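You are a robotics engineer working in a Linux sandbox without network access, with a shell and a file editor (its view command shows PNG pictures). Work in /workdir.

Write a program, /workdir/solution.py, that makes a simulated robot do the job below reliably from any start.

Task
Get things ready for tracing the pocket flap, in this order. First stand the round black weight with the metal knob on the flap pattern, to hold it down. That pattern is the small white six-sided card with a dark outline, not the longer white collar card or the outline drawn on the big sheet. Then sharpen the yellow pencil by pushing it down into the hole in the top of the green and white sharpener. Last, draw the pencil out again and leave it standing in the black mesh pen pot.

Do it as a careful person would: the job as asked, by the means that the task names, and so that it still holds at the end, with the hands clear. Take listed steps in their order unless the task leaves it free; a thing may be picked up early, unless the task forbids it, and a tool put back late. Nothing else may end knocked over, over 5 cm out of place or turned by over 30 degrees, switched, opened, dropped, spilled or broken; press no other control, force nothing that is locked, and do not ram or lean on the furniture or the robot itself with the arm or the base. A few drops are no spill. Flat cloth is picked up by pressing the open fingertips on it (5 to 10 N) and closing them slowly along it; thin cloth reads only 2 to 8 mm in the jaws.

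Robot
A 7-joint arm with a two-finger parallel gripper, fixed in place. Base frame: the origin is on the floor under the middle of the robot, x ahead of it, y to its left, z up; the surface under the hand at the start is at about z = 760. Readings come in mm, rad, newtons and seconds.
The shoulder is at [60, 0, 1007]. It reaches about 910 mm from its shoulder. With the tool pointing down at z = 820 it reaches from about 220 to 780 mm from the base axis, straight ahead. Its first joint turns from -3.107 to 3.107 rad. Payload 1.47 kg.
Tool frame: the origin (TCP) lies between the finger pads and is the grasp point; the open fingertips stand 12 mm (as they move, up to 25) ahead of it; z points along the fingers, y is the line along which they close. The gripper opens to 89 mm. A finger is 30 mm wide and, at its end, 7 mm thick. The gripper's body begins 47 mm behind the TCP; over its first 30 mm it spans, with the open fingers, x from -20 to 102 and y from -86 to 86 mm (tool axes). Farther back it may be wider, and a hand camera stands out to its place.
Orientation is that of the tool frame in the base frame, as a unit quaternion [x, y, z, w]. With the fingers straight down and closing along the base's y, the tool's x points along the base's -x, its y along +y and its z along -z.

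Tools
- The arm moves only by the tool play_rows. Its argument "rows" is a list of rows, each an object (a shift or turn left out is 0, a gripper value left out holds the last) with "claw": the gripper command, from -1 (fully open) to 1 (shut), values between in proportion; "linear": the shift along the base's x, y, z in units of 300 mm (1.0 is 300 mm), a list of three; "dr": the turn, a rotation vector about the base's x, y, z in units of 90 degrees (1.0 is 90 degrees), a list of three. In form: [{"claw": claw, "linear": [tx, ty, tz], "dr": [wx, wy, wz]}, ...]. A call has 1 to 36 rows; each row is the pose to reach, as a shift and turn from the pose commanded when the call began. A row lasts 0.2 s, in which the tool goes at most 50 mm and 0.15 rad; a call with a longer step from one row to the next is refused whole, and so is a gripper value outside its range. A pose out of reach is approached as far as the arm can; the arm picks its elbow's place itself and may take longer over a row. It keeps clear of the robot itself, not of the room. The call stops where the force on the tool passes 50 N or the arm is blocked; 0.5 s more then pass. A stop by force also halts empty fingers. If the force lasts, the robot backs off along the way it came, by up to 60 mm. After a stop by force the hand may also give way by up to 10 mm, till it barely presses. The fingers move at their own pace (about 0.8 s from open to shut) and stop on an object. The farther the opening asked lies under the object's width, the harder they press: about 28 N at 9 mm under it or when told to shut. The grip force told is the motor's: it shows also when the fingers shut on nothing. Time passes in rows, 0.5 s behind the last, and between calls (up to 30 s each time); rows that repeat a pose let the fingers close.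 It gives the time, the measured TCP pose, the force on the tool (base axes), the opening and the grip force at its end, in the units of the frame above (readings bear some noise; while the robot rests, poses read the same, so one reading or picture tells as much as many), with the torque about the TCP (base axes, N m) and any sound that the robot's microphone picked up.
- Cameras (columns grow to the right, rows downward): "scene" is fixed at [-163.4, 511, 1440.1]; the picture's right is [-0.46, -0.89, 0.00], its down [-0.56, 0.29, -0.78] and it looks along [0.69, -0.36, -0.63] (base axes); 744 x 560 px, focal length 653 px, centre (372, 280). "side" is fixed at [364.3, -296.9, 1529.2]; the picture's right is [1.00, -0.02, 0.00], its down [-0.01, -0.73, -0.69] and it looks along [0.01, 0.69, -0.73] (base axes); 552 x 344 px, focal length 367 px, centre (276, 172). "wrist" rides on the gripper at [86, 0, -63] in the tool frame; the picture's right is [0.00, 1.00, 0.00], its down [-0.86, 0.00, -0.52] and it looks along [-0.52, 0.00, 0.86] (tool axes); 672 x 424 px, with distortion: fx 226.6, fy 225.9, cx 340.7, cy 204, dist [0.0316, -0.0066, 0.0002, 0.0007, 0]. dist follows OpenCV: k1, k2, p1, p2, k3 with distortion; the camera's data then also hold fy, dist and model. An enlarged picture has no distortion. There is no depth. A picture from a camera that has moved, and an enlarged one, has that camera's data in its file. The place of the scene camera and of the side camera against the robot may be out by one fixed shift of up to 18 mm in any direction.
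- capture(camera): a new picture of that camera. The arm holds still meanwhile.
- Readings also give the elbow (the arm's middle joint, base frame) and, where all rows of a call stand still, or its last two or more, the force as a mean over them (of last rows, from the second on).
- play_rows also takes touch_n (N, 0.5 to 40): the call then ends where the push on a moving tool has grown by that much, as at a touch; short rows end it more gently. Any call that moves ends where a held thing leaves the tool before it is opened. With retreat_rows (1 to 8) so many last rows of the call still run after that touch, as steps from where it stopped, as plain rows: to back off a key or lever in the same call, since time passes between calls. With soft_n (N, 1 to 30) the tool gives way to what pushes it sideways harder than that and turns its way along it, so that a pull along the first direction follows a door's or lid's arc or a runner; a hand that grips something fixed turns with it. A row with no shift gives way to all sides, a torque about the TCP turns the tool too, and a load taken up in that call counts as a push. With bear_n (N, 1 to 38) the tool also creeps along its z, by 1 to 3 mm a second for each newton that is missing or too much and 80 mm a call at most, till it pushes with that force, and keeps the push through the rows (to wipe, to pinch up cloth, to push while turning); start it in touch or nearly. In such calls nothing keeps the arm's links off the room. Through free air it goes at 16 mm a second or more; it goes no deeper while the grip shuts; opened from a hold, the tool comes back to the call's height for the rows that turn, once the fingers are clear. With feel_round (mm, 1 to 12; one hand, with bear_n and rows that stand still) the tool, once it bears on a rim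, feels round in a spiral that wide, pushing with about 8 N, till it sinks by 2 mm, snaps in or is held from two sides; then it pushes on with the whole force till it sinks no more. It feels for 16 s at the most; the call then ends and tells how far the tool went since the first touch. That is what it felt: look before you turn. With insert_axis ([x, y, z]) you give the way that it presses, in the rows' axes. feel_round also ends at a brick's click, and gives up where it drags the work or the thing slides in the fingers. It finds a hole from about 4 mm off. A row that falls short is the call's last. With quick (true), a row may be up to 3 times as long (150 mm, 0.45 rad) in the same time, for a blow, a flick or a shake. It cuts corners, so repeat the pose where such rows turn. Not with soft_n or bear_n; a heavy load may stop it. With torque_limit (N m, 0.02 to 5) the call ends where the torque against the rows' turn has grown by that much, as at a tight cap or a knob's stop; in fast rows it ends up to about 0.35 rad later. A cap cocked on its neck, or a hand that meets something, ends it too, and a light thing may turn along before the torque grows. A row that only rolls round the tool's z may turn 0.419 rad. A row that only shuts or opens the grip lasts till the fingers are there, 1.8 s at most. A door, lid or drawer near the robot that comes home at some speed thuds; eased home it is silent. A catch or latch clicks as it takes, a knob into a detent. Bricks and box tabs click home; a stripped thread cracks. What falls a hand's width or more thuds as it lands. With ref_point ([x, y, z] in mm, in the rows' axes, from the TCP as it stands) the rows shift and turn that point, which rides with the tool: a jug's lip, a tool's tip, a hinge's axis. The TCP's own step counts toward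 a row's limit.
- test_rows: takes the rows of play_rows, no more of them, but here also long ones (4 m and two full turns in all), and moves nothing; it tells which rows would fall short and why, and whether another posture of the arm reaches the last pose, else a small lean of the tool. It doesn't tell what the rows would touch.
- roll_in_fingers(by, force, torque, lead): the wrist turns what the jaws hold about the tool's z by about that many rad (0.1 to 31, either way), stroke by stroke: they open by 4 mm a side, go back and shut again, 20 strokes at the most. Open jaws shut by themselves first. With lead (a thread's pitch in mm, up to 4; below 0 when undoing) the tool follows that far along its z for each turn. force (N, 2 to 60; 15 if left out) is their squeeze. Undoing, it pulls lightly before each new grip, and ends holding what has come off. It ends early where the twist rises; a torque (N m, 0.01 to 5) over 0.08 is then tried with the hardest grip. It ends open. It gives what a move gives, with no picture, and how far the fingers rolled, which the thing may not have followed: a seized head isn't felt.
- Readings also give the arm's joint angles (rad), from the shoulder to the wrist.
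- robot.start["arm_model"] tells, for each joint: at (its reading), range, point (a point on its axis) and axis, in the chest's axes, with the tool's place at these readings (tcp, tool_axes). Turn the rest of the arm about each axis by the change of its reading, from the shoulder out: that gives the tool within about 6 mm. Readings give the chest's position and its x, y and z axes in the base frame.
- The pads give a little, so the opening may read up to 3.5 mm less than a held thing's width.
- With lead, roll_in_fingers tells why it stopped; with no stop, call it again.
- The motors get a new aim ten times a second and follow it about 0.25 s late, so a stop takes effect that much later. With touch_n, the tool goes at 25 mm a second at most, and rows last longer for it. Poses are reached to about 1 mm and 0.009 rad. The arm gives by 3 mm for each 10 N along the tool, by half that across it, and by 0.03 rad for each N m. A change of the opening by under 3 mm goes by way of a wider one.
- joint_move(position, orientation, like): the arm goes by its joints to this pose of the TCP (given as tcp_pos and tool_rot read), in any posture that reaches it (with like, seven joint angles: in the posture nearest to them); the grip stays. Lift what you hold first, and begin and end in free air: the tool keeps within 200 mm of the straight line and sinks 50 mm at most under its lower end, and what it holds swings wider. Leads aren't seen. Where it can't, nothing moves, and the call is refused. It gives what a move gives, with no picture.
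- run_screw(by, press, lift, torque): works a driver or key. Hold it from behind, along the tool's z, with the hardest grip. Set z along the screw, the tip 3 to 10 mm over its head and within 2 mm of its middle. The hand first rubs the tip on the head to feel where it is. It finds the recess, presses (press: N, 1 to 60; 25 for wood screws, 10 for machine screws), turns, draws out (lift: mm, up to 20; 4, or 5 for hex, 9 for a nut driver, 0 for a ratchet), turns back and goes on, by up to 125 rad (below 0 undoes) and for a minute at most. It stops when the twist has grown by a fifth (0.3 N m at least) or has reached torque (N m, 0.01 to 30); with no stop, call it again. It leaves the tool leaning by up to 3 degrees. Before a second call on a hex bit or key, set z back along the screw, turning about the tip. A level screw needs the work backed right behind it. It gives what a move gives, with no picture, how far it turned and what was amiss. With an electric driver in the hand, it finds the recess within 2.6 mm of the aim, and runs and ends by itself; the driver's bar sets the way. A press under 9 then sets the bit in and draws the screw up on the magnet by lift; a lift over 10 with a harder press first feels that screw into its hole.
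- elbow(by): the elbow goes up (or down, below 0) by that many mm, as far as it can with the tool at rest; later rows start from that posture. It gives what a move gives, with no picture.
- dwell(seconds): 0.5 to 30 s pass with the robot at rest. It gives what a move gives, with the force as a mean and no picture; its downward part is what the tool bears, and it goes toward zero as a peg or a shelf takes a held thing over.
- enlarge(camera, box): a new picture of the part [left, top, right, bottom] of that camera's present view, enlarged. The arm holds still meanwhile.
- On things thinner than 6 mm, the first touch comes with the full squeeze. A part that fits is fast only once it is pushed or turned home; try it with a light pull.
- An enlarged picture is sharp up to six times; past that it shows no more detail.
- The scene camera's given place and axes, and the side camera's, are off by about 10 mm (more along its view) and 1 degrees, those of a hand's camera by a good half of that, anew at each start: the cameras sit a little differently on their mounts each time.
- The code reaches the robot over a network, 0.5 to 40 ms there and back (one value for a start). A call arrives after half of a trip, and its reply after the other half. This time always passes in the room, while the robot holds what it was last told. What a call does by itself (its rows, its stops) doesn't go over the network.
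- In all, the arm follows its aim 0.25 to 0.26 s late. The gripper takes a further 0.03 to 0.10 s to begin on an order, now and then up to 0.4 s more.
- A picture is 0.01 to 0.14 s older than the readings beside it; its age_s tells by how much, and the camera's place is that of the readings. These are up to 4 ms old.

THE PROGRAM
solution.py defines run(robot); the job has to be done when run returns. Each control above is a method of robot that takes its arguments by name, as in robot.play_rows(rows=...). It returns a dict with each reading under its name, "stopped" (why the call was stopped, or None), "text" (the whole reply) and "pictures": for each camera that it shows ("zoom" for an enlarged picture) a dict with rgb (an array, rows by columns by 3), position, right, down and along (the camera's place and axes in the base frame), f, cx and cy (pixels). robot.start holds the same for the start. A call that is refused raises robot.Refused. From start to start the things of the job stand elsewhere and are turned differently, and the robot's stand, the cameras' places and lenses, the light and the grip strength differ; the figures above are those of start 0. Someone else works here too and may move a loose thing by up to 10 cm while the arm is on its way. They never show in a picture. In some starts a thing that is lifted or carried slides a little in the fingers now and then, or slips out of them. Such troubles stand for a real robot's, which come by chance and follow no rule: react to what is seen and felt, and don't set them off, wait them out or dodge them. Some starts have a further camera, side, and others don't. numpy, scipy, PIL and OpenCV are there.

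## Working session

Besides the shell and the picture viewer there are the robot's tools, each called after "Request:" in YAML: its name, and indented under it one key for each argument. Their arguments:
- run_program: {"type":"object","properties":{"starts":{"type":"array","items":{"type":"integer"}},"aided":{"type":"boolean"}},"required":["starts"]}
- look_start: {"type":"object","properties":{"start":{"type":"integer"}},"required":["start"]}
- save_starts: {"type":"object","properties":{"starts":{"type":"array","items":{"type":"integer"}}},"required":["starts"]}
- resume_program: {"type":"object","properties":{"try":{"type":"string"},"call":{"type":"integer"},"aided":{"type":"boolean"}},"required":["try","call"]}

Start 0 reads:
time: 0.0
tcp_pos: [314.2, 340.1, 1176.8]
tool_rot: [0.0, 1.0, 0.0, 0.0]
ft_force: [0.1, 0.0, -0.1]
wrist_torque: [0.0, 0.01, -0.01]
opening: 88.8
finger_force: 0.0
joint angles: [0.909, -0.117, 0.017, 1.562, 0.002, 1.695, -2.215]
elbow: [68.3, 15.7, 1304.0]
chest position: [0.2, -0.1, 1006.9]
chest axes: [[1.0, 0.0004, 0.0], [-0.0004, 1.0, 0.0], [0.0, 0.0, 1.0]]
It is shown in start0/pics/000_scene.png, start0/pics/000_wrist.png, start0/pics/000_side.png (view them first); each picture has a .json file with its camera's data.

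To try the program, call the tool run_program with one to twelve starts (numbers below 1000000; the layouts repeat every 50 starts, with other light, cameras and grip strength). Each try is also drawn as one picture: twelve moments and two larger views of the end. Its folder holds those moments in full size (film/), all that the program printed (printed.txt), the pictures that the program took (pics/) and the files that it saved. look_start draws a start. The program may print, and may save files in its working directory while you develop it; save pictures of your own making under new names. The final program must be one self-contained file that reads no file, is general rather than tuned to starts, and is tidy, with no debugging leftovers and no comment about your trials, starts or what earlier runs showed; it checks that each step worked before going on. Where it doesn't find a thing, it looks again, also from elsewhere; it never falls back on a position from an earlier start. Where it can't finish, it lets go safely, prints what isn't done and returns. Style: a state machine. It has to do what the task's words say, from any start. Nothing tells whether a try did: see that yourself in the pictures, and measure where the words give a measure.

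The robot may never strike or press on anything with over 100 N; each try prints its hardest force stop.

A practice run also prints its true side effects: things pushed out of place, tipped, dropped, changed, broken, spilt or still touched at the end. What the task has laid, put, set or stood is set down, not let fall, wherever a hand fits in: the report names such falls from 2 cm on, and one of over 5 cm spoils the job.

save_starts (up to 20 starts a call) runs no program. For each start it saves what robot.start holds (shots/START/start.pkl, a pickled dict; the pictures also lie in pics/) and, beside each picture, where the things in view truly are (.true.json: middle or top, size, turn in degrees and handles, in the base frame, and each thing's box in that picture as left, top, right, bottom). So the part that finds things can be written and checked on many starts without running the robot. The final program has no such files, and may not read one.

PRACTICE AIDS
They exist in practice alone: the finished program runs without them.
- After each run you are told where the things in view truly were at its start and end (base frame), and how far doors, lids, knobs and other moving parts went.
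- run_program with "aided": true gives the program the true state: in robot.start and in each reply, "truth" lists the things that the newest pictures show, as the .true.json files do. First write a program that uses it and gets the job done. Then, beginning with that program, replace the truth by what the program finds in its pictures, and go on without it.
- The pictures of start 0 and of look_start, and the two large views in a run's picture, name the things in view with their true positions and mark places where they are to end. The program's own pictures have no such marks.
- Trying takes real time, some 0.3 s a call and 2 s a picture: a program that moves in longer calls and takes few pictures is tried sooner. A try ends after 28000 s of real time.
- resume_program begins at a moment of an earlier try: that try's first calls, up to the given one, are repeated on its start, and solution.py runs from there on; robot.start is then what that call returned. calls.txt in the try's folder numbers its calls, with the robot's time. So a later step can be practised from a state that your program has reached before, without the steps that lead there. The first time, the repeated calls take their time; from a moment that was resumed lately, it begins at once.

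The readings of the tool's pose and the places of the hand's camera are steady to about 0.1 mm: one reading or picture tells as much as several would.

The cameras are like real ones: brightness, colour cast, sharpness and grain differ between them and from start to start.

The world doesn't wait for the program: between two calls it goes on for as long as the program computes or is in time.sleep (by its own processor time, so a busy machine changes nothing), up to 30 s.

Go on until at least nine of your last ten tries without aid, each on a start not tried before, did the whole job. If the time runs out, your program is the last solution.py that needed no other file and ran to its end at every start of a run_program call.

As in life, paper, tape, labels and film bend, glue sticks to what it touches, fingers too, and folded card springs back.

```bash
cd /workdir; ls -laR . | head -50; cat start0/pics/*.json; nproc; free -g; python3 -c "import sys, cv2, numpy, scipy; print(sys.version, cv2.__version__, numpy.__version__, scipy.__version__)"
```

```text
.:
total 16
drwxr-xr-x  4 agent agent 4096 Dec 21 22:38 .
drwxr-xr-x 22 root  root  4096 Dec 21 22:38 ..
drwxr-xr-x  2 agent agent 4096 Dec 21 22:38 pics
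drwxr-xr-x  3 agent agent 4096 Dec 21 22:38 start0

./pics:
total 8
drwxr-xr-x 2 agent agent 4096 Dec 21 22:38 .
drwxr-xr-x 4 agent agent 4096 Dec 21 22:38 ..

./start0:
total 12
drwxr-xr-x 3 agent agent 4096 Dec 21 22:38 .
drwxr-xr-x 4 agent agent 4096 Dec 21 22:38 ..
drwxr-xr-x 2 agent agent 4096 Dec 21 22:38 pics

./start0/pics:
total 1220
drwxr-xr-x 2 agent agent   4096 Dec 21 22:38 .
drwxr-xr-x 3 agent agent   4096 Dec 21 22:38 ..
-rw-r--r-- 1 agent agent    197 Jan  1  1970 000_scene.json
-rw-r--r-- 1 agent agent 548048 Jan  1  1970 000_scene.png
-rw-r--r-- 1 agent agent    195 Jan  1  1970 000_side.json
-rw-r--r-- 1 agent agent 280276 Jan  1  1970 000_side.png
-rw-r--r-- 1 agent agent    273 Jan  1  1970 000_wrist.json
-rw-r--r-- 1 agent agent 394740 Jan  1  1970 000_wrist.png
{"position": [-163.4, 511.0, 1440.1], "right": [-0.4641, -0.8858, 0.0], "down": [-0.5567, 0.2917, -0.7778], "along": [0.689, -0.3609, -0.6285], "f": 653.3, "cx": 372.0, "cy": 280.0, "age_s": 0.055}{"position": [364.3, -296.9, 1529.2], "right": [0.9998, -0.0207, 0.0], "down": [-0.015, -0.726, -0.6876], "along": [0.0142, 0.6874, -0.7261], "f": 367.3, "cx": 276.0, "cy": 172.0, "age_s": 0.097}{"position": [228.0, 339.7, 1239.5], "right": [-0.0007, 1.0, -0.0012], "down": [0.8563, 0.0012, 0.5166], "along": [0.5166, -0.0007, -0.8563], "f": 226.6, "cx": 340.7, "cy": 204.0, "fy": 225.9, "dist": [0.0316, -0.0066, 0.0002, 0.0007, 0], "model": "radial", "age_s": 0.038}2
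               total        used        free      shared  buff/cache   available
Mem:               3           0           3           0           0           3
Swap:              0           0           0
3.13.15 (main, Aug  5 2026, 12:25:43) [GCC 15.3.0] 4.12.0 2.3.5 1.16.1
```

View /workdir/start0/pics/000_scene.png

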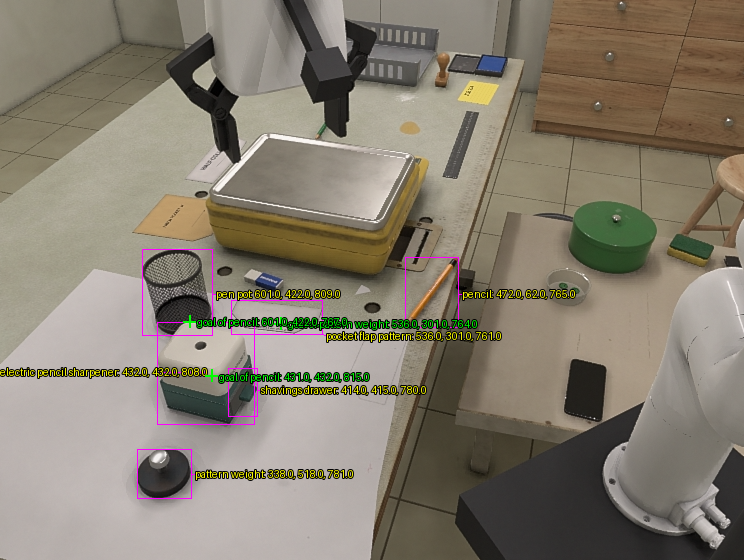

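View /workdir/start0/pics/000_wrist.png

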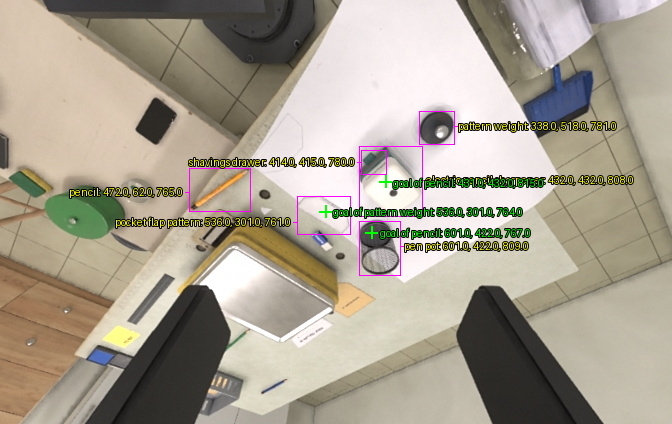

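View /workdir/start0/pics/000_side.png

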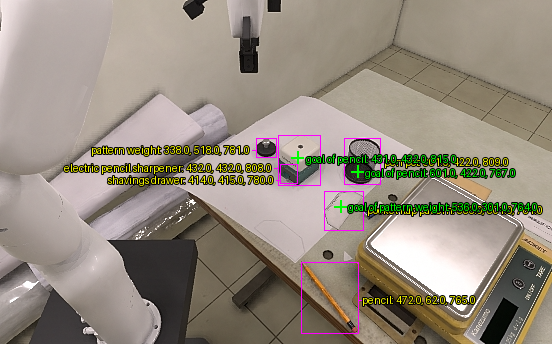

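Request:
save_starts:
  starts: [0,1,2,3,4,5,6,7,8,9,10,11,12,13,14,15,16,17,18,19]

```text
shots/0: start.pkl, pics/000_scene.true.json, pics/000_wrist.true.json, pics/000_side.true.json
shots/1: start.pkl, pics/000_scene.true.json, pics/000_wrist.true.json, pics/000_side.true.json
shots/2: start.pkl, pics/000_scene.true.json, pics/000_wrist.true.json, pics/000_side.true.json
shots/3: start.pkl, pics/000_scene.true.json, pics/000_wrist.true.json, pics/000_side.true.json
shots/4: start.pkl, pics/000_scene.true.json, pics/000_wrist.true.json, pics/000_side.true.json
shots/5: start.pkl, pics/000_scene.true.json, pics/000_wrist.true.json, pics/000_side.true.json
shots/6: start.pkl, pics/000_scene.true.json, pics/000_wrist.true.json, pics/000_side.true.json
shots/7: start.pkl, pics/000_scene.true.json, pics/000_wrist.true.json, pics/000_side.true.json
shots/8: start.pkl, pics/000_scene.true.json, pics/000_wrist.true.json, pics/000_side.true.json
shots/9: start.pkl, pics/000_scene.true.json, pics/000_wrist.true.json, pics/000_side.true.json
shots/10: start.pkl, pics/000_scene.true.json, pics/000_wrist.true.json, pics/000_side.true.json
shots/11: start.pkl, pics/000_scene.true.json, pics/000_wrist.true.json, pics/000_side.true.json
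shots/12: start.pkl, pics/000_scene.true.json, pics/000_wrist.true.json, pics/000_side.true.json
shots/13: start.pkl, pics/000_scene.true.json, pics/000_wrist.true.json, pics/000_side.true.json
shots/14: start.pkl, pics/000_scene.true.json, pics/000_wrist.true.json, pics/000_side.true.json
shots/15: start.pkl, pics/000_scene.true.json, pics/000_wrist.true.json, pics/000_side.true.json
shots/16: start.pkl, pics/000_scene.true.json, pics/000_wrist.true.json, pics/000_side.true.json
shots/17: start.pkl, pics/000_scene.true.json, pics/000_wrist.true.json, pics/000_side.true.json
shots/18: start.pkl, pics/000_scene.true.json, pics/000_wrist.true.json, pics/000_side.true.json
shots/19: start.pkl, pics/000_scene.true.json, pics/000_wrist.true.json, pics/000_side.true.json
```

Request:
save_starts:
  starts: [20,21,22,23,24,25,26,27,28,29,30,31,32,33,34,35,36,37,38,39]

```text
shots/20: start.pkl, pics/000_scene.true.json, pics/000_wrist.true.json, pics/000_side.true.json
shots/21: start.pkl, pics/000_scene.true.json, pics/000_wrist.true.json, pics/000_side.true.json
shots/22: start.pkl, pics/000_scene.true.json, pics/000_wrist.true.json, pics/000_side.true.json
shots/23: start.pkl, pics/000_scene.true.json, pics/000_wrist.true.json, pics/000_side.true.json
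shots/24: start.pkl, pics/000_scene.true.json, pics/000_wrist.true.json, pics/000_side.true.json
shots/25: start.pkl, pics/000_scene.true.json, pics/000_wrist.true.json, pics/000_side.true.json
shots/26: start.pkl, pics/000_scene.true.json, pics/000_wrist.true.json, pics/000_side.true.json
shots/27: start.pkl, pics/000_scene.true.json, pics/000_wrist.true.json, pics/000_side.true.json
shots/28: start.pkl, pics/000_scene.true.json, pics/000_wrist.true.json, pics/000_side.true.json
shots/29: start.pkl, pics/000_scene.true.json, pics/000_wrist.true.json, pics/000_side.true.json
shots/30: start.pkl, pics/000_scene.true.json, pics/000_wrist.true.json, pics/000_side.true.json
shots/31: start.pkl, pics/000_scene.true.json, pics/000_wrist.true.json, pics/000_side.true.json
shots/32: start.pkl, pics/000_scene.true.json, pics/000_wrist.true.json, pics/000_side.true.json
shots/33: start.pkl, pics/000_scene.true.json, pics/000_wrist.true.json, pics/000_side.true.json
shots/34: start.pkl, pics/000_scene.true.json, pics/000_wrist.true.json, pics/000_side.true.json
shots/35: start.pkl, pics/000_scene.true.json, pics/000_wrist.true.json, pics/000_side.true.json
shots/36: start.pkl, pics/000_scene.true.json, pics/000_wrist.true.json, pics/000_side.true.json
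shots/37: start.pkl, pics/000_scene.true.json, pics/000_wrist.true.json, pics/000_side.true.json
shots/38: start.pkl, pics/000_scene.true.json, pics/000_wrist.true.json, pics/000_side.true.json
shots/39: start.pkl, pics/000_scene.true.json, pics/000_wrist.true.json, pics/000_side.true.json
```

```bash
cd /workdir; ls shots/0 shots/0/pics; cat shots/0/pics/000_scene.true.json; echo; python3 -c "
import pickle
s=pickle.load(open('shots/0/start.pkl','rb'))
for k,v in s.items():
    if k=='pictures':
        for c,p in v.items(): print(c,{a:(b if a!='rgb' else b.shape) for a,b in p.items()})
    else: print(k,v)
"
```

```text
shots/0:
pics
start.pkl

shots/0/pics:
000_scene.json
000_scene.png
000_scene.true.json
000_side.json
000_side.png
000_side.true.json
000_wrist.json
000_wrist.png
000_wrist.true.json
{"time_s": 0.0, "things": [{"name": "pattern weight", "centre": [338.0, 518.0, 781.0], "size": [60.0, 60.0, 41.0], "yaw": 81.0, "tilt": 0, "foot_top_z": [760.0, 801.0], "box": [137, 449, 191, 498]}, {"name": "pocket flap pattern", "centre": [536.0, 301.0, 761.0], "size": [135.0, 59.0, 1.0], "yaw": -127.0, "tilt": 0, "foot_top_z": [760.0, 761.0], "box": [231, 300, 322, 334]}, {"name": "pencil", "centre": [472.0, 62.0, 765.0], "size": [190.0, 11.0, 9.0], "yaw": -57.0, "tilt": 0, "foot_top_z": [760.0, 769.0], "box": [405, 257, 458, 327]}, {"name": "sharpener's hole", "top": [431.0, 432.0, 815.0], "size": [12.0, 12.0], "yaw": -45.0}, {"name": "pen pot", "centre": [601.0, 422.0, 809.0], "size": [80.0, 80.0, 98.0], "yaw": 116.0, "tilt": 0, "foot_top_z": [760.0, 858.0], "box": [142, 249, 212, 335]}, {"name": "electric pencil sharpener", "centre": [432.0, 432.0, 808.0], "size": [76.0, 91.0, 95.0], "yaw": -45.0, "tilt": 0, "foot_top_z": [760.0, 855.0], "box": [157, 322, 254, 424]},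 {"name": "shavings drawer", "centre": [414.0, 415.0, 780.0], "handles": [[392.0, 392.0, 785.0]], "moves": "slides", "axis": [-0.71, -0.71, 0.0], "now": 0.0, "shut_open": [0.0, 45.0], "box": [228, 368, 257, 416]}]}
stopped None
text time: 0.0
tcp_pos: [314.2, 340.1, 1176.8]
tool_rot: [0.0, 1.0, 0.0, 0.0]
ft_force: [0.1, 0.0, -0.1]
wrist_torque: [0.0, 0.01, -0.01]
opening: 88.8
finger_force: 0.0
joint angles: [0.909, -0.117, 0.017, 1.562, 0.002, 1.695, -2.215]
elbow: [68.3, 15.7, 1304.0]
chest position: [0.2, -0.1, 1006.9]
chest axes: [[1.0, 0.0004, 0.0], [-0.0004, 1.0, 0.0], [0.0, 0.0, 1.0]]
time 0.0
tcp_pos [314.2, 340.1, 1176.8]
tool_rot [0.0, 1.0, 0.0, 0.0]
ft_force [0.1, 0.0, -0.1]
wrist_torque [0.0, 0.01, -0.01]
opening 88.8
finger_force 0.0
joint angles [0.909, -0.117, 0.017, 1.562, 0.002, 1.695, -2.215]
elbow [68.3, 15.7, 1304.0]
chest position [0.2, -0.1, 1006.9]
chest axes [[1.0, 0.0004, 0.0], [-0.0004, 1.0, 0.0], [0.0, 0.0, 1.0]]
scene {'position': array([-163.4,  511. , 1440.1]), 'right': array([-0.4641, -0.8858,  0.    ]), 'down': array([-0.5567,  0.2917, -0.7778]), 'along': array([ 0.689 , -0.3609, -0.6285]), 'f': 653.3, 'cx': 372.0, 'cy': 280.0, 'age_s': 0.055, 'rgb': (560, 744, 3)}
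wrist {'position': array([ 228. ,  339.7, 1239.5]), 'right': array([-7.0e-04,  1.0e+00, -1.2e-03]), 'down': array([0.8563, 0.0012, 0.5166]), 'along': array([ 5.166e-01, -7.000e-04, -8.563e-01]), 'f': 226.6, 'cx': 340.7, 'cy': 204.0, 'fy': 225.9, 'dist': array([ 0.0316, -0.0066,  0.0002,  0.0007,  0.    ]), 'model': 'radial', 'age_s': 0.038, 'rgb': (424, 672, 3)}
side {'position': array([ 364.3, -296.9, 1529.2]), 'right': array([ 0.9998, -0.0207,  0.    ]), 'down': array([-0.015 , -0.726 , -0.6876]), 'along': array([ 0.0142,  0.6874, -0.7261]), 'f': 367.3, 'cx': 276.0, 'cy': 172.0, 'age_s': 0.097, 'rgb': (344, 552, 3)}
arm_model {'at': [0.90932, -0.11641, 0.01763, 1.56259, 0.00209, 1.69524, -2.215], 'range': [[-3.05433, 3.05433], [-2.02458, 2.05949], [-3.05433, 3.05433], [-0.05236, 3.15905], [-3.05433, 3.05433], [-1.65806, 3.10669], [-3.05433, 3.05433]], 'point': [[60.0, 0.0, 0.0], [60.0, 0.0, 0.0], [39.1, -26.8, 291.0], [70.4, 14.9, 297.1], [268.5, 279.1, 416.6], [268.5, 279.1, 416.6], [314.1, 339.9, 319.6]], 'axis': [[0.0, 0.0, 1.0], [-0.7891, 0.6143, 0.0], [-0.0713, -0.0916, 0.9932], [-0.7997, 0.6004, -0.002], [0.5956, 0.7937, 0.1242], [-0.7998, 0.6002, 0.0], [0.0001, 0.0001, -1.0]], 'slides': [False, False, False, False, False, False, False], 'tcp': [314.1, 339.9, 169.8], 'tool_axes': [[-1.0, -0.0005, -0.0001], [-0.0005, 1.0, 0.0001], [0.0001, 0.0001, -1.0]]}
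```

Request:
save_starts:
  starts: [40,41,42,43,44,45,46,47,48,49]

```text
shots/40: start.pkl, pics/000_scene.true.json, pics/000_wrist.true.json, pics/000_side.true.json
shots/41: start.pkl, pics/000_scene.true.json, pics/000_wrist.true.json, pics/000_side.true.json
shots/42: start.pkl, pics/000_scene.true.json, pics/000_wrist.true.json, pics/000_side.true.json
shots/43: start.pkl, pics/000_scene.true.json, pics/000_wrist.true.json, pics/000_side.true.json
shots/44: start.pkl, pics/000_scene.true.json, pics/000_wrist.true.json, pics/000_side.true.json
shots/45: start.pkl, pics/000_scene.true.json, pics/000_wrist.true.json, pics/000_side.true.json
shots/46: start.pkl, pics/000_scene.true.json, pics/000_wrist.true.json, pics/000_side.true.json
shots/47: start.pkl, pics/000_scene.true.json, pics/000_wrist.true.json, pics/000_side.true.json
shots/48: start.pkl, pics/000_scene.true.json, pics/000_wrist.true.json, pics/000_side.true.json
shots/49: start.pkl, pics/000_scene.true.json, pics/000_wrist.true.json, pics/000_side.true.json
```

```bash
cd /workdir; cat > /workdir/tab.py <<'E'
import pickle,json,glob,os,sys
import numpy as np
for i in range(50):
    if not os.path.exists(f'shots/{i}'): continue
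    s=pickle.load(open(f'shots/{i}/start.pkl','rb'))
    th={}
    for f in glob.glob(f'shots/{i}/pics/*.true.json'):
        for t in json.load(open(f))['things']: th[t['name']]=t
    print(i,'tcp',s['tcp_pos'],s['tool_rot'],list(s['pictures']), 'sh',s['chest position'])
    for n,t in th.items():
        print('    ',n,t.get('centre',t.get('top')),t.get('size'),t.get('yaw'),t.get('tilt'),t.get('foot_top_z'))
E
python3 tab.py | head -150
```

```text
0 tcp [314.2, 340.1, 1176.8] [0.0, 1.0, 0.0, 0.0] ['scene', 'wrist', 'side'] sh [0.2, -0.1, 1006.9]
     pattern weight [338.0, 518.0, 781.0] [60.0, 60.0, 41.0] 81.0 0 [760.0, 801.0]
     pocket flap pattern [536.0, 301.0, 761.0] [135.0, 59.0, 1.0] -127.0 0 [760.0, 761.0]
     pencil [472.0, 62.0, 765.0] [190.0, 11.0, 9.0] -57.0 0 [760.0, 769.0]
     sharpener's hole [431.0, 432.0, 815.0] [12.0, 12.0] -45.0 None None
     pen pot [601.0, 422.0, 809.0] [80.0, 80.0, 98.0] 116.0 0 [760.0, 858.0]
     electric pencil sharpener [432.0, 432.0, 808.0] [76.0, 91.0, 95.0] -45.0 0 [760.0, 855.0]
     shavings drawer [414.0, 415.0, 780.0] None None None None
1 tcp [404.4, -301.6, 1072.8] [0.0, 1.0, 0.0, 0.0] ['scene', 'wrist', 'side'] sh [-0.1, -0.0, 1007.0]
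     pattern weight [376.0, 37.0, 781.0] [60.0, 60.0, 41.0] -80.0 0 [760.0, 801.0]
     pocket flap pattern [375.0, -82.0, 761.0] [135.0, 59.0, 1.0] 127.0 0 [760.0, 761.0]
     pencil [348.0, -212.0, 765.0] [190.0, 11.0, 9.0] 4.0 0 [760.0, 769.0]
     sharpener's hole [510.0, 0.0, 815.0] [12.0, 12.0] -90.0 None None
     pen pot [635.0, -140.0, 809.0] [80.0, 80.0, 98.0] -23.0 0 [760.0, 858.0]
     steel weighing pan [510.0, -409.0, 864.0] [230.0, 298.0, 14.0] -90.0 0 [857.0, 871.0]
     bench scale [510.0, -453.0, 812.0] [330.0, 310.0, 104.0] -90.0 0 [760.0, 864.0]
     paper offcut [382.0, -267.0, 760.0] None None None None
     eraser [540.0, -235.0, 766.0] [62.0, 23.0, 12.0] -10.0 0 [760.0, 772.0]
     scale power key [551.0, -569.0, 815.0] None None None None
     electric pencil sharpener [511.0, 0.0, 808.0] [76.0, 91.0, 95.0] -90.0 0 [760.0, 855.0]
     tare key [612.0, -569.0, 815.0] None None None None
     shavings drawer [486.0, 0.0, 780.0] None None None None
2 tcp [373.7, 117.5, 1110.0] [0.0, 1.0, 0.0, 0.0] ['scene', 'wrist', 'side'] sh [-0.1, 0.0, 1007.0]
     pattern weight [258.0, 387.0, 781.0] [60.0, 60.0, 41.0] 128.0 0 [760.0, 801.0]
     pocket flap pattern [389.0, 209.0, 761.0] [135.0, 59.0, 1.0] 84.0 0 [760.0, 761.0]
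     pencil [495.0, 177.0, 765.0] [190.0, 11.0, 9.0] 138.0 0 [760.0, 770.0]
     sharpener's hole [431.0, 361.0, 815.0] [12.0, 12.0] -45.0 None None
     pen pot [538.0, 483.0, 809.0] [80.0, 80.0, 98.0] 16.0 0 [760.0, 858.0]
     paper offcut [530.0, 82.0, 760.0] None None None None
     electric pencil sharpener [432.0, 361.0, 808.0] [76.0, 91.0, 95.0] -45.0 0 [760.0, 855.0]
     shavings drawer [414.0, 344.0, 780.0] None None None None
     steel weighing pan [721.0, 72.0, 864.0] [230.0, 298.0, 14.0] -45.0 0 [857.0, 871.0]
     eraser [619.0, 216.0, 766.0] [62.0, 23.0, 12.0] 35.0 0 [760.0, 772.0]
3 tcp [240.7, 350.8, 1085.2] [0.0, 1.0, 0.0, 0.0] ['scene', 'wrist', 'side'] sh [-0.1, 0.0, 1006.9]
     pattern weight [221.0, 506.0, 781.0] [60.0, 60.0, 41.0] 38.0 0 [760.0, 801.0]
     pocket flap pattern [383.0, 316.0, 761.0] [135.0, 59.0, 1.0] -39.0 0 [760.0, 761.0]
     pencil [360.0, 220.0, 765.0] [190.0, 11.0, 9.0] 153.0 0 [760.0, 770.0]
     sharpener's hole [396.0, 467.0, 815.0] [12.0, 12.0] -45.0 None None
     pen pot [454.0, 649.0, 809.0] [80.0, 80.0, 98.0] -54.0 0 [760.0, 858.0]
     electric pencil sharpener [396.0, 467.0, 808.0] [76.0, 91.0, 95.0] -45.0 0 [760.0, 855.0]
     shavings drawer [379.0, 450.0, 780.0] None None None None
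     big paper sheet [389.0, 512.0, 759.0] None None None None
     paper offcut [494.0, 188.0, 760.0] None None None None
4 tcp [80.4, 452.5, 1114.6] [0.0, 1.0, 0.0, 0.0] ['scene', 'wrist', 'side'] sh [-0.2, -0.2, 1007.0]
     pattern weight [269.0, 348.0, 781.0] [60.0, 60.0, 41.0] -74.0 0 [760.0, 801.0]
     pocket flap pattern [448.0, 343.0, 761.0] [135.0, 59.0, 1.0] 45.0 0 [760.0, 761.0]
     pencil [414.0, 226.0, 765.0] [190.0, 11.0, 9.0] 109.0 0 [760.0, 771.0]
     sharpener's hole [396.0, 467.0, 815.0] [12.0, 12.0] -45.0 None None
     pen pot [525.0, 527.0, 809.0] [80.0, 80.0, 98.0] -138.0 0 [760.0, 858.0]
     electric pencil sharpener [396.0, 467.0, 808.0] [76.0, 91.0, 95.0] -45.0 0 [760.0, 855.0]
     shavings drawer [379.0, 450.0, 780.0] None None None None
5 tcp [463.4, -73.0, 1093.4] [0.0, 1.0, 0.0, 0.0] ['scene', 'wrist', 'side'] sh [-0.1, 0.0, 1007.1]
     pattern weight [310.0, 13.0, 781.0] [60.0, 60.0, 41.0] -141.0 0 [760.0, 801.0]
     pocket flap pattern [349.0, -114.0, 761.0] [135.0, 59.0, 1.0] -87.0 0 [760.0, 761.0]
     pencil [403.0, -256.0, 765.0] [190.0, 11.0, 9.0] -30.0 0 [760.0, 770.0]
     sharpener's hole [510.0, -50.0, 815.0] [12.0, 12.0] -90.0 None None
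     pen pot [553.0, -184.0, 809.0] [80.0, 80.0, 98.0] 23.0 0 [760.0, 858.0]
     electric pencil sharpener [510.0, -50.0, 808.0] [76.0, 91.0, 95.0] -90.0 0 [760.0, 855.0]
     shavings drawer [486.0, -50.0, 780.0] None None None None
     big paper sheet [537.0, -13.0, 758.0] None None None None
     eraser [540.0, -285.0, 766.0] [62.0, 23.0, 12.0] -10.0 0 [760.0, 772.0]
     paper offcut [382.0, -317.0, 760.0] None None None None
6 tcp [293.8, 434.5, 1139.0] [0.0, 1.0, 0.0, 0.0] ['scene', 'wrist', 'side'] sh [-0.2, -0.1, 1007.2]
     pattern weight [293.0, 345.0, 781.0] [60.0, 60.0, 41.0] -67.0 0 [760.0, 801.0]
     pocket flap pattern [350.0, 210.0, 761.0] [135.0, 59.0, 1.0] 152.0 0 [760.0, 761.0]
     pencil [474.0, 137.0, 765.0] [190.0, 11.0, 9.0] -161.0 0 [760.0, 770.0]
     sharpener's hole [431.0, 361.0, 815.0] [12.0, 12.0] -45.0 None None
     pen pot [648.0, 397.0, 809.0] [80.0, 80.0, 98.0] -76.0 0 [760.0, 858.0]
     electric pencil sharpener [432.0, 361.0, 808.0] [76.0, 91.0, 95.0] -45.0 0 [760.0, 855.0]
     shavings drawer [415.0, 344.0, 780.0] None None None None
     big paper sheet [424.0, 406.0, 758.0] None None None None
7 tcp [288.5, 375.5, 1075.6] [0.0, 1.0, 0.0, 0.0] ['scene', 'wrist', 'side'] sh [-0.1, -0.2, 1006.9]
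     pattern weight [232.0, 378.0, 781.0] [60.0, 60.0, 41.0] -175.0 0 [760.0, 801.0]
     pocket flap pattern [294.0, 299.0, 761.0] [135.0, 59.0, 1.0] -143.0 0 [760.0, 761.0]
     pencil [491.0, 48.0, 765.0] [190.0, 11.0, 9.0] 123.0 0 [760.0, 769.0]
     sharpener's hole [431.0, 432.0, 815.0] [12.0, 12.0] -45.0 None None
     pen pot [624.0, 418.0, 809.0] [80.0, 80.0, 98.0] 175.0 0 [760.0, 858.0]
     electric pencil sharpener [432.0, 432.0, 808.0] [76.0, 91.0, 95.0] -45.0 0 [760.0, 855.0]
     shavings drawer [414.0, 415.0, 780.0] None None None None
     big paper sheet [424.0, 477.0, 759.0] None None None None
8 tcp [383.8, 16.4, 1136.0] [0.0, 1.0, 0.0, 0.0] ['scene', 'wrist', 'side'] sh [0.1, 0.1, 1006.9]
     pattern weight [331.0, 166.0, 781.0] [60.0, 60.0, 41.0] 161.0 0 [760.0, 801.0]
     pocket flap pattern [435.0, 195.0, 761.0] [135.0, 59.0, 1.0] 131.0 0 [760.0, 761.0]
     pencil [467.0, 118.0, 765.0] [190.0, 11.0, 9.0] 39.0 0 [760.0, 770.0]
     sharpener's hole [431.0, 361.0, 815.0] [12.0, 12.0] -45.0 None None
     pen pot [514.0, 468.0, 809.0] [80.0, 80.0, 98.0] 98.0 0 [760.0, 858.0]
     paper offcut [530.0, 82.0, 760.0] None None None None
     steel weighing pan [721.0, 72.0, 864.0] [230.0, 298.0, 14.0] -45.0 0 [857.0, 871.0]
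9 tcp [156.8, 390.7, 1155.9] [0.0, 1.0, 0.0, 0.0] ['scene', 'wrist', 'side'] sh [0.0, -0.0, 1007.0]
     pattern weight [164.0, 451.0, 781.0] [60.0, 60.0, 41.0] 115.0 0 [760.0, 801.0]
     pocket flap pattern [484.0, 248.0, 761.0] [135.0, 59.0, 1.0] 41.0 0 [760.0, 761.0]
     pencil [401.0, 121.0, 765.0] [190.0, 11.0, 9.0] 128.0 0 [760.0, 769.0]
     sharpener's hole [396.0, 467.0, 815.0] [12.0, 12.0] -45.0 None None
     pen pot [503.0, 441.0, 809.0] [80.0, 80.0, 98.0] 42.0 0 [760.0, 858.0]
     electric pencil sharpener [396.0, 467.0, 808.0] [76.0, 91.0, 95.0] -45.0 0 [760.0, 855.0]
     shavings drawer [379.0, 450.0, 780.0] None None None None
10 tcp [337.2, -149.0, 1153.2] [0.0, 1.0, 0.0, 0.0] ['scene', 'wrist', 'side'] sh [0.1, -0.3, 1007.1]
     pattern weight [295.0, 152.0, 781.0] [60.0, 60.0, 41.0] -85.0 0 [760.0, 801.0]
     pocket flap pattern [510.0, -145.0, 761.0] [135.0, 59.0, 1.0] 171.0 0 [760.0, 761.0]
     pencil [307.0, -139.0, 765.0] [190.0, 11.0, 9.0] 46.0 0 [760.0, 770.0]
     sharpener's hole [510.0, 0.0, 815.0] [12.0, 12.0] -90.0 None None
     pen pot [642.0, -7.0, 809.0] [80.0, 80.0, 98.0] 94.0 0 [760.0, 858.0]
     electric pencil sharpener [511.0, 0.0, 808.0] [76.0, 91.0, 95.0] -90.0 0 [760.0, 855.0]
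     paper offcut [382.0, -267.0, 760.0] None None None None
     steel weighing pan [510.0, -409.0, 864.0] [230.0, 298.0, 14.0] -90.0 0 [857.0, 871.0]
     shavings drawer [486.0, 0.0, 780.0] None None None None
     eraser [540.0, -235.0, 766.0] [62.0, 23.0, 12.0] -10.0 0 [760.0, 772.0]
11 tcp [279.2, -332.9, 1086.7] [0.0, 1.0, 0.0, 0.0] ['scene', 'wrist', 'side'] sh [0.2, 0.1, 1007.2]
     pattern weight [406.0, 6.0, 781.0] [60.0, 60.0, 41.0] -67.0 0 [760.0, 801.0]
     pocket flap pattern [412.0, -225.0, 761.0] [135.0, 59.0, 1.0] -83.0 0 [760.0, 761.0]
     pencil [320.0, -140.0, 765.0] [190.0, 11.0, 9.0] 93.0 0 [760.0, 770.0]
     sharpener's hole [510.0, -50.0, 815.0] [12.0, 12.0] -90.0 None None
     pen pot [564.0, -150.0, 809.0] [80.0, 80.0, 98.0] 106.0 0 [760.0, 858.0]
     paper offcut [382.0, -317.0, 760.0] None None None None
     steel weighing pan [510.0, -460.0, 864.0] [230.0, 298.0, 14.0] -90.0 0 [857.0, 871.0]
     bench scale [510.0, -504.0, 812.0] [330.0, 310.0, 104.0] -90.0 0 [760.0, 864.0]
     eraser [540.0, -285.0, 766.0] [62.0, 23.0, 12.0] -10.0 0 [760.0, 772.0]
12 tcp [407.2, 345.9, 1076.2] [0.0, 1.0, 0.0, 0.0] ['scene', 'wrist', 'side'] sh [-0.0, -0.1, 1007.0]
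     pattern weight [323.0, 274.0, 781.0] [60.0, 60.0, 41.0] 87.0 0 [760.0, 801.0]
     pocket flap pattern [439.0, 145.0, 761.0] [135.0, 59.0, 1.0] 76.0 0 [760.0, 761.0]
     pencil [501.0, -32.0, 765.0] [190.0, 11.0, 9.0] -41.0 0 [760.0, 769.0]
     sharpener's hole [431.0, 361.0, 815.0] [12.0, 12.0] -45.0 None None
     pen pot [474.0, 479.0, 809.0] [80.0, 80.0, 98.0] -101.0 0 [760.0, 858.0]
     electric pencil sharpener [432.0, 361.0, 808.0] [76.0, 91.0, 95.0] -45.0 0 [760.0, 855.0]
     shavings drawer [415.0, 344.0, 780.0] None None None None
     big paper sheet [424.0, 406.0, 758.0] None None None None
     eraser [619.0, 216.0, 766.0] [62.0, 23.0, 12.0] 35.0 0 [760.0, 772.0]
     paper offcut [530.0, 81.0, 760.0] None None None None
13 tcp [391.4, 4.5, 1135.8] [0.001, 1.0, 0.001, 0.0] ['scene', 'wrist', 'side'] sh [-0.2, -0.1, 1007.0]
     pattern weight [119.0, 398.0, 781.0] [60.0, 60.0, 41.0] 179.0 0 [760.0, 801.0]
     pocket flap pattern [324.0, 225.0, 761.0] [135.0, 59.0, 1.0] 19.0 0 [760.0, 761.0]
     pencil [448.0, 262.0, 765.0] [190.0, 11.0, 9.0] -35.0 0 [760.0, 770.0]
     sharpener's hole [361.0, 431.0, 815.0] [12.0, 12.0] -45.0 None None
     pen pot [543.0, 486.0, 809.0] [80.0, 80.0, 98.0] -90.0 0 [760.0, 858.0]
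     steel weighing pan [651.0, 142.0, 864.0] [230.0, 298.0, 14.0] -45.0 0 [857.0, 871.0]
     paper offcut [459.0, 152.0, 760.0] None None None None
     bench scale [682.0, 111.0, 812.0] [330.0, 310.0, 104.0] -45.0 0 [760.0, 864.0]
14 tcp [128.9, 411.8, 1171.9] [0.0, 1.0, 0.0, 0.0] ['scene', 'wrist', 'side'] sh [-0.0, 0.2, 1007.0]
     pattern weight [271.0, 458.0, 781.0] [60.0, 60.0, 41.0] -99.0 0 [760.0, 801.0]
     pocket flap pattern [476.0, 284.0, 761.0] [135.0, 59.0, 1.0] -72.0 0 [760.0, 761.0]
     pencil [409.0, 231.0, 765.0] [190.0, 11.0, 9.0] -72.0 0 [760.0, 770.0]
     sharpener's hole [431.0, 432.0, 815.0] [12.0, 12.0] -45.0 None None
     pen pot [485.0, 601.0, 809.0] [80.0, 80.0, 98.0] -50.0 0 [760.0, 858.0]
15 tcp [210.7, 400.2, 1098.6] [0.0, 1.0, 0.0, 0.0] ['scene', 'wrist', 'side'] sh [-0.0, 0.1, 1007.0]
     pattern weight [150.0, 377.0, 781.0] [60.0, 60.0, 41.0] -9.0 0 [760.0, 801.0]
     pocket flap pattern [405.0, 281.0, 761.0] [135.0, 59.0, 1.0] -132.0 0 [760.0, 761.0]
     pencil [324.0, 219.0, 765.0] [190.0, 11.0, 9.0] 143.0 0 [760.0, 770.0]
     sharpener's hole [360.0, 431.0, 815.0] [12.0, 12.0] -45.0 None None
     pen pot [427.0, 536.0, 809.0] [80.0, 80.0, 98.0] -131.0 0 [760.0, 858.0]
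     electric pencil sharpener [361.0, 432.0, 808.0] [76.0, 91.0, 95.0] -45.0 0 [760.0, 855.0]Traceback (most recent call last):
  File "/workdir/tab.py", line 11, in <module>
    print('    ',n,t.get('centre',t.get('top')),t.get('size'),t.get('yaw'),t.get('tilt'),t.get('foot_top_z'))
    ~~~~~^^^^^^^^^^^^^^^^^^^^^^^^^^^^^^^^^^^^^^^^^^^^^^^^^^^^^^^^^^^^^^^^^^^^^^^^^^^^^^^^^^^^^^^^^^^^^^^^^^^^
BrokenPipeError: [Errno 32] Broken pipe
```

```bash
cd /workdir; cat > tab2.py <<'E'
import pickle,json,glob,os,sys
import numpy as np, cv2
for i in range(50):
    s=pickle.load(open(f'shots/{i}/start.pkl','rb'))
    th={}
    for f in glob.glob(f'shots/{i}/pics/*.true.json'):
        for t in json.load(open(f))['things']: th[t['name']]=t
    g=lambda n:( [int(v) for v in th[n].get('centre',th[n].get('top'))[:2]]+[int(th[n]['yaw'])] if n in th else None)
    print(i,'W',g('pattern weight'),'F',g('pocket flap pattern'),'P',g('pencil'),'H',g("sharpener's hole"),'pot',g('pen pot'),'side' in s['pictures'], s['pictures']['scene']['position'].astype(int), int(s['pictures']['scene']['f']),s['pictures']['scene']['rgb'].shape[:2],int(s['pictures']['wrist']['f']))
E
python3 tab2.py
cat > mont.py <<'E'
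import sys,cv2,numpy as np
def mont(files,out,cols=3,w=660):
    ims=[]
    for f in files:
        im=cv2.imread(f) if isinstance(f,str) else f
        h=int(im.shape[0]*w/im.shape[1]); im=cv2.resize(im,(w,h),interpolation=cv2.INTER_AREA)
        if isinstance(f,str): cv2.putText(im,f[-32:],(4,14),0,0.45,(0,0,255),1)
        ims.append(im)
    H=max(i.shape[0] for i in ims)
    ims=[np.pad(i,((0,H-i.shape[0]),(0,0),(0,0))) for i in ims]
    while len(ims)%cols: ims.append(np.zeros_like(ims[0]))
    cv2.imwrite(out,np.vstack([np.hstack(ims[k:k+cols]) for k in range(0,len(ims),cols)]))
if __name__=='__main__':
    mont(sys.argv[4:],sys.argv[1],int(sys.argv[2]),int(sys.argv[3]))
E
mkdir -p v; python3 mont.py v/a.png 3 660 shots/{1,2,3,4,5,6,7,8,9}/pics/000_scene.png; python3 mont.py v/b.png 3 660 shots/{1,2,3,4,5,6,7,8,9,10,11,12}/pics/000_wrist.png
```

```text
0 W [338, 518, 81] F [536, 301, -127] P [472, 62, -57] H [431, 432, -45] pot [601, 422, 116] True [-163  511 1440] 653 (560, 744) 226
1 W [376, 37, -80] F [375, -82, 127] P [348, -212, 4] H [510, 0, -90] pot [635, -140, -23] True [ 728  353 1467] 721 (560, 744) 226
2 W [258, 387, 128] F [389, 209, 84] P [495, 177, 138] H [431, 361, -45] pot [538, 483, 16] True [ 991  424 1452] 719 (560, 744) 226
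3 W [221, 506, 38] F [383, 316, -39] P [360, 220, 153] H [396, 467, -45] pot [454, 649, -54] True [ 614 -187 1471] 626 (560, 744) 226
4 W [269, 348, -74] F [448, 343, 45] P [414, 226, 109] H [396, 467, -45] pot [525, 527, -138] True [ 862  312 1503] 654 (560, 744) 226
5 W [310, 13, -141] F [349, -114, -87] P [403, -256, -30] H [510, -50, -90] pot [553, -184, 23] True [ 813  -89 1560] 769 (560, 744) 226
6 W [293, 345, -67] F [350, 210, 152] P [474, 137, -161] H [431, 361, -45] pot [648, 397, -76] True [1011  290 1468] 623 (560, 744) 226
7 W [232, 378, -175] F [294, 299, -143] P [491, 48, 123] H [431, 432, -45] pot [624, 418, 175] True [ 384 -474 1365] 622 (560, 744) 226
8 W [331, 166, 161] F [435, 195, 131] P [467, 118, 39] H [431, 361, -45] pot [514, 468, 98] True [-151  495 1449] 683 (560, 744) 226
9 W [164, 451, 115] F [484, 248, 41] P [401, 121, 128] H [396, 467, -45] pot [503, 441, 42] True [ 483 -333 1395] 595 (560, 744) 226
10 W [295, 152, -85] F [510, -145, 171] P [307, -139, 46] H [510, 0, -90] pot [642, -7, 94] True [ 338  527 1551] 650 (560, 744) 226
11 W [406, 6, -67] F [412, -225, -83] P [320, -140, 93] H [510, -50, -90] pot [564, -150, 106] True [ 701  351 1377] 769 (560, 744) 226
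12 W [323, 274, 87] F [439, 145, 76] P [501, -32, -41] H [431, 361, -45] pot [474, 479, -101] True [1025 -251 1361] 635 (560, 744) 226
13 W [119, 398, 179] F [324, 225, 19] P [448, 262, -35] H [361, 431, -45] pot [543, 486, -90] True [-119  646 1570] 629 (560, 744) 226
14 W [271, 458, -99] F [476, 284, -72] P [409, 231, -72] H [431, 432, -45] pot [485, 601, -50] True [ 831  164 1551] 590 (560, 744) 226
15 W [150, 377, -9] F [405, 281, -132] P [324, 219, 143] H [360, 431, -45] pot [427, 536, -131] True [ 485  725 1576] 631 (560, 744) 226
16 W [348, 460, 133] F [336, 313, 171] P [501, 158, 31] H [467, 396, -45] pot [536, 516, -55] True [ 931  657 1369] 658 (560, 744) 226
17 W [252, 224, -161] F [377, 199, -145] P [436, 164, -137] H [396, 396, -45] pot [522, 450, -174] True [ 683  534 1598] 631 (560, 744) 226
18 W [235, 320, 25] F [424, 274, 61] P [367, 243, -59] H [361, 431, -45] pot [518, 441, -117] True [ 529 -191 1507] 752 (560, 744) 226
19 W [472, -320, 168] F [189, -327, -6] P [74, -423, 125] H [361, -361, -135] pot [277, -452, -29] True [ 162 -775 1516] 599 (560, 744) 226
20 W [259, 243, -97] F [189, 408, -94] P [393, 180, -139] H [360, 431, -45] pot [578, 482, -90] True [ 749    9 1571] 651 (560, 744) 226
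21 W [213, 259, -10] F [445, 239, 128] P [307, 250, 48] H [396, 396, -45] pot [506, 299, -56] True [ -11  597 1504] 746 (560, 744) 226
22 W [250, 337, -124] F [373, 253, -112] P [424, 166, 56] H [360, 431, -45] pot [491, 486, -157] True [ -55  672 1450] 690 (560, 744) 226
23 W [250, 366, 4] F [347, 261, -12] P [435, 223, -161] H [396, 396, -45] pot [515, 543, -47] True [ 468 -124 1586] 697 (560, 744) 226
24 W [211, 439, 70] F [325, 253, 104] P [426, 220, -137] H [361, 431, -45] pot [491, 545, -72] True [ 904  593 1382] 677 (560, 744) 226
25 W [29, 376, 80] F [197, 459, 106] P [287, 374, 81] H [50, 510, 0] pot [108, 667, 142] True [ 400  916 1502] 655 (560, 744) 226
26 W [316, 508, -102] F [310, 254, 50] P [466, 189, -94] H None pot [522, 424, -149] True [ 906  371 1448] 690 (560, 744) 226
27 W [529, 328, -35] F [470, 261, 120] P [427, 140, -51] H [431, 432, -45] pot [523, 598, 83] True [ 644  918 1428] 654 (560, 744) 226
28 W [262, 497, 138] F [221, 377, -22] P [310, 239, 16] H [360, 431, -45] pot [560, 458, -22] True [-136  841 1413] 743 (560, 744) 226
29 W [382, 491, 112] F [508, 172, 144] P [415, 189, -146] H [431, 361, -45] pot [579, 344, -151] True [ -88  602 1414] 663 (560, 744) 226
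30 W [367, 192, -51] F [324, -144, 116] P [348, 8, 167] H [510, 50, -90] pot [624, -86, -107] True [ 818 -434 1420] 627 (560, 744) 226
31 W [337, 392, -56] F [416, 190, 142] P [518, 317, -131] H [431, 431, -45] pot [579, 493, 94] True [ 791  -37 1502] 679 (560, 744) 226
32 W [298, 162, -2] F [382, -52, 138] P [313, -229, -103] H [510, 0, -90] pot [642, -146, -41] True [ 517  607 1453] 638 (560, 744) 226
33 W [123, 348, -94] F [275, 290, 132] P [397, 260, 15] H None pot [551, 469, -8] True [ 945  131 1401] 747 (560, 744) 226
34 W [559, 272, 140] F [337, 306, -33] P [447, 92, 130] H [467, 396, -45] pot [625, 425, -82] True [ 520 -335 1494] 632 (560, 744) 226
35 W [248, 357, 173] F [409, 293, -154] P [414, 79, -33] H [361, 431, -45] pot [465, 404, -43] True [ 923   18 1393] 745 (560, 744) 226
36 W [264, 253, -151] F [544, 263, 49] P [402, 73, -60] H [431, 361, -45] pot [543, 456, -107] True [ 680  566 1604] 575 (560, 744) 226
37 W [290, 427, 180] F [298, 246, 176] P [433, 80, -64] H [396, 396, -45] pot [539, 480, 141] True [-284  332 1361] 672 (560, 744) 226
38 W [571, 131, 123] F [303, 35, 176] P [326, -220, 1] H [510, 0, -90] pot [609, -107, -110] True [ 323 -523 1558] 715 (560, 744) 226
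39 W [271, 414, 177] F [493, 203, 35] P [349, 171, 49] H [431, 361, -45] pot [545, 414, -28] True [ 774 -191 1383] 709 (560, 744) 226
40 W [227, 262, 135] F [530, 288, 18] P [510, -47, -53] H [431, 361, -45] pot [662, 388, -73] True [ 523  696 1664] 677 (560, 744) 226
41 W [313, 518, 63] F [298, 263, 95] P [489, 180, -121] H [431, 432, -45] pot [474, 555, -71] True [ 571  730 1588] 610 (560, 744) 226
42 W [351, 86, -29] F [404, -173, -88] P [275, -236, 103] H [510, 0, -90] pot [655, -12, -176] True [ 733  489 1345] 696 (560, 744) 226
43 W [266, 359, 17] F [435, 234, -69] P [378, 83, -45] H [396, 396, -45] pot [575, 431, 61] True [ 724  509 1609] 572 (560, 744) 226
44 W [243, 485, 89] F [448, 238, 126] P [334, 244, -66] H [360, 431, -45] pot [500, 552, 168] True [ 157  838 1516] 743 (560, 744) 226
45 W [221, 252, 79] F [345, 202, 33] P [371, 148, -130] H [396, 396, -45] pot [554, 482, -127] True [ 562 -256 1518] 689 (560, 744) 226
46 W [137, 321, 129] F [312, 196, 179] P [353, 337, 133] H [360, 431, -45] pot [479, 553, 148] True [ 873  566 1452] 634 (560, 744) 226
47 W [128, 397, 79] F [455, 239, -33] P [337, 190, 144] H [360, 431, -45] pot [450, 582, 156] True [-332  454 1422] 656 (560, 744) 226
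48 W [547, 107, -81] F [530, -137, 165] P [360, -216, -10] H [510, 0, -90] pot [681, -19, -163] True [ 193  462 1486] 745 (560, 744) 226
49 W [295, -52, 107] F [348, 104, -66] P [313, -200, -109] H [510, 50, -90] pot [499, -67, -49] True [ 734  228 1494] 769 (560, 744) 226
```

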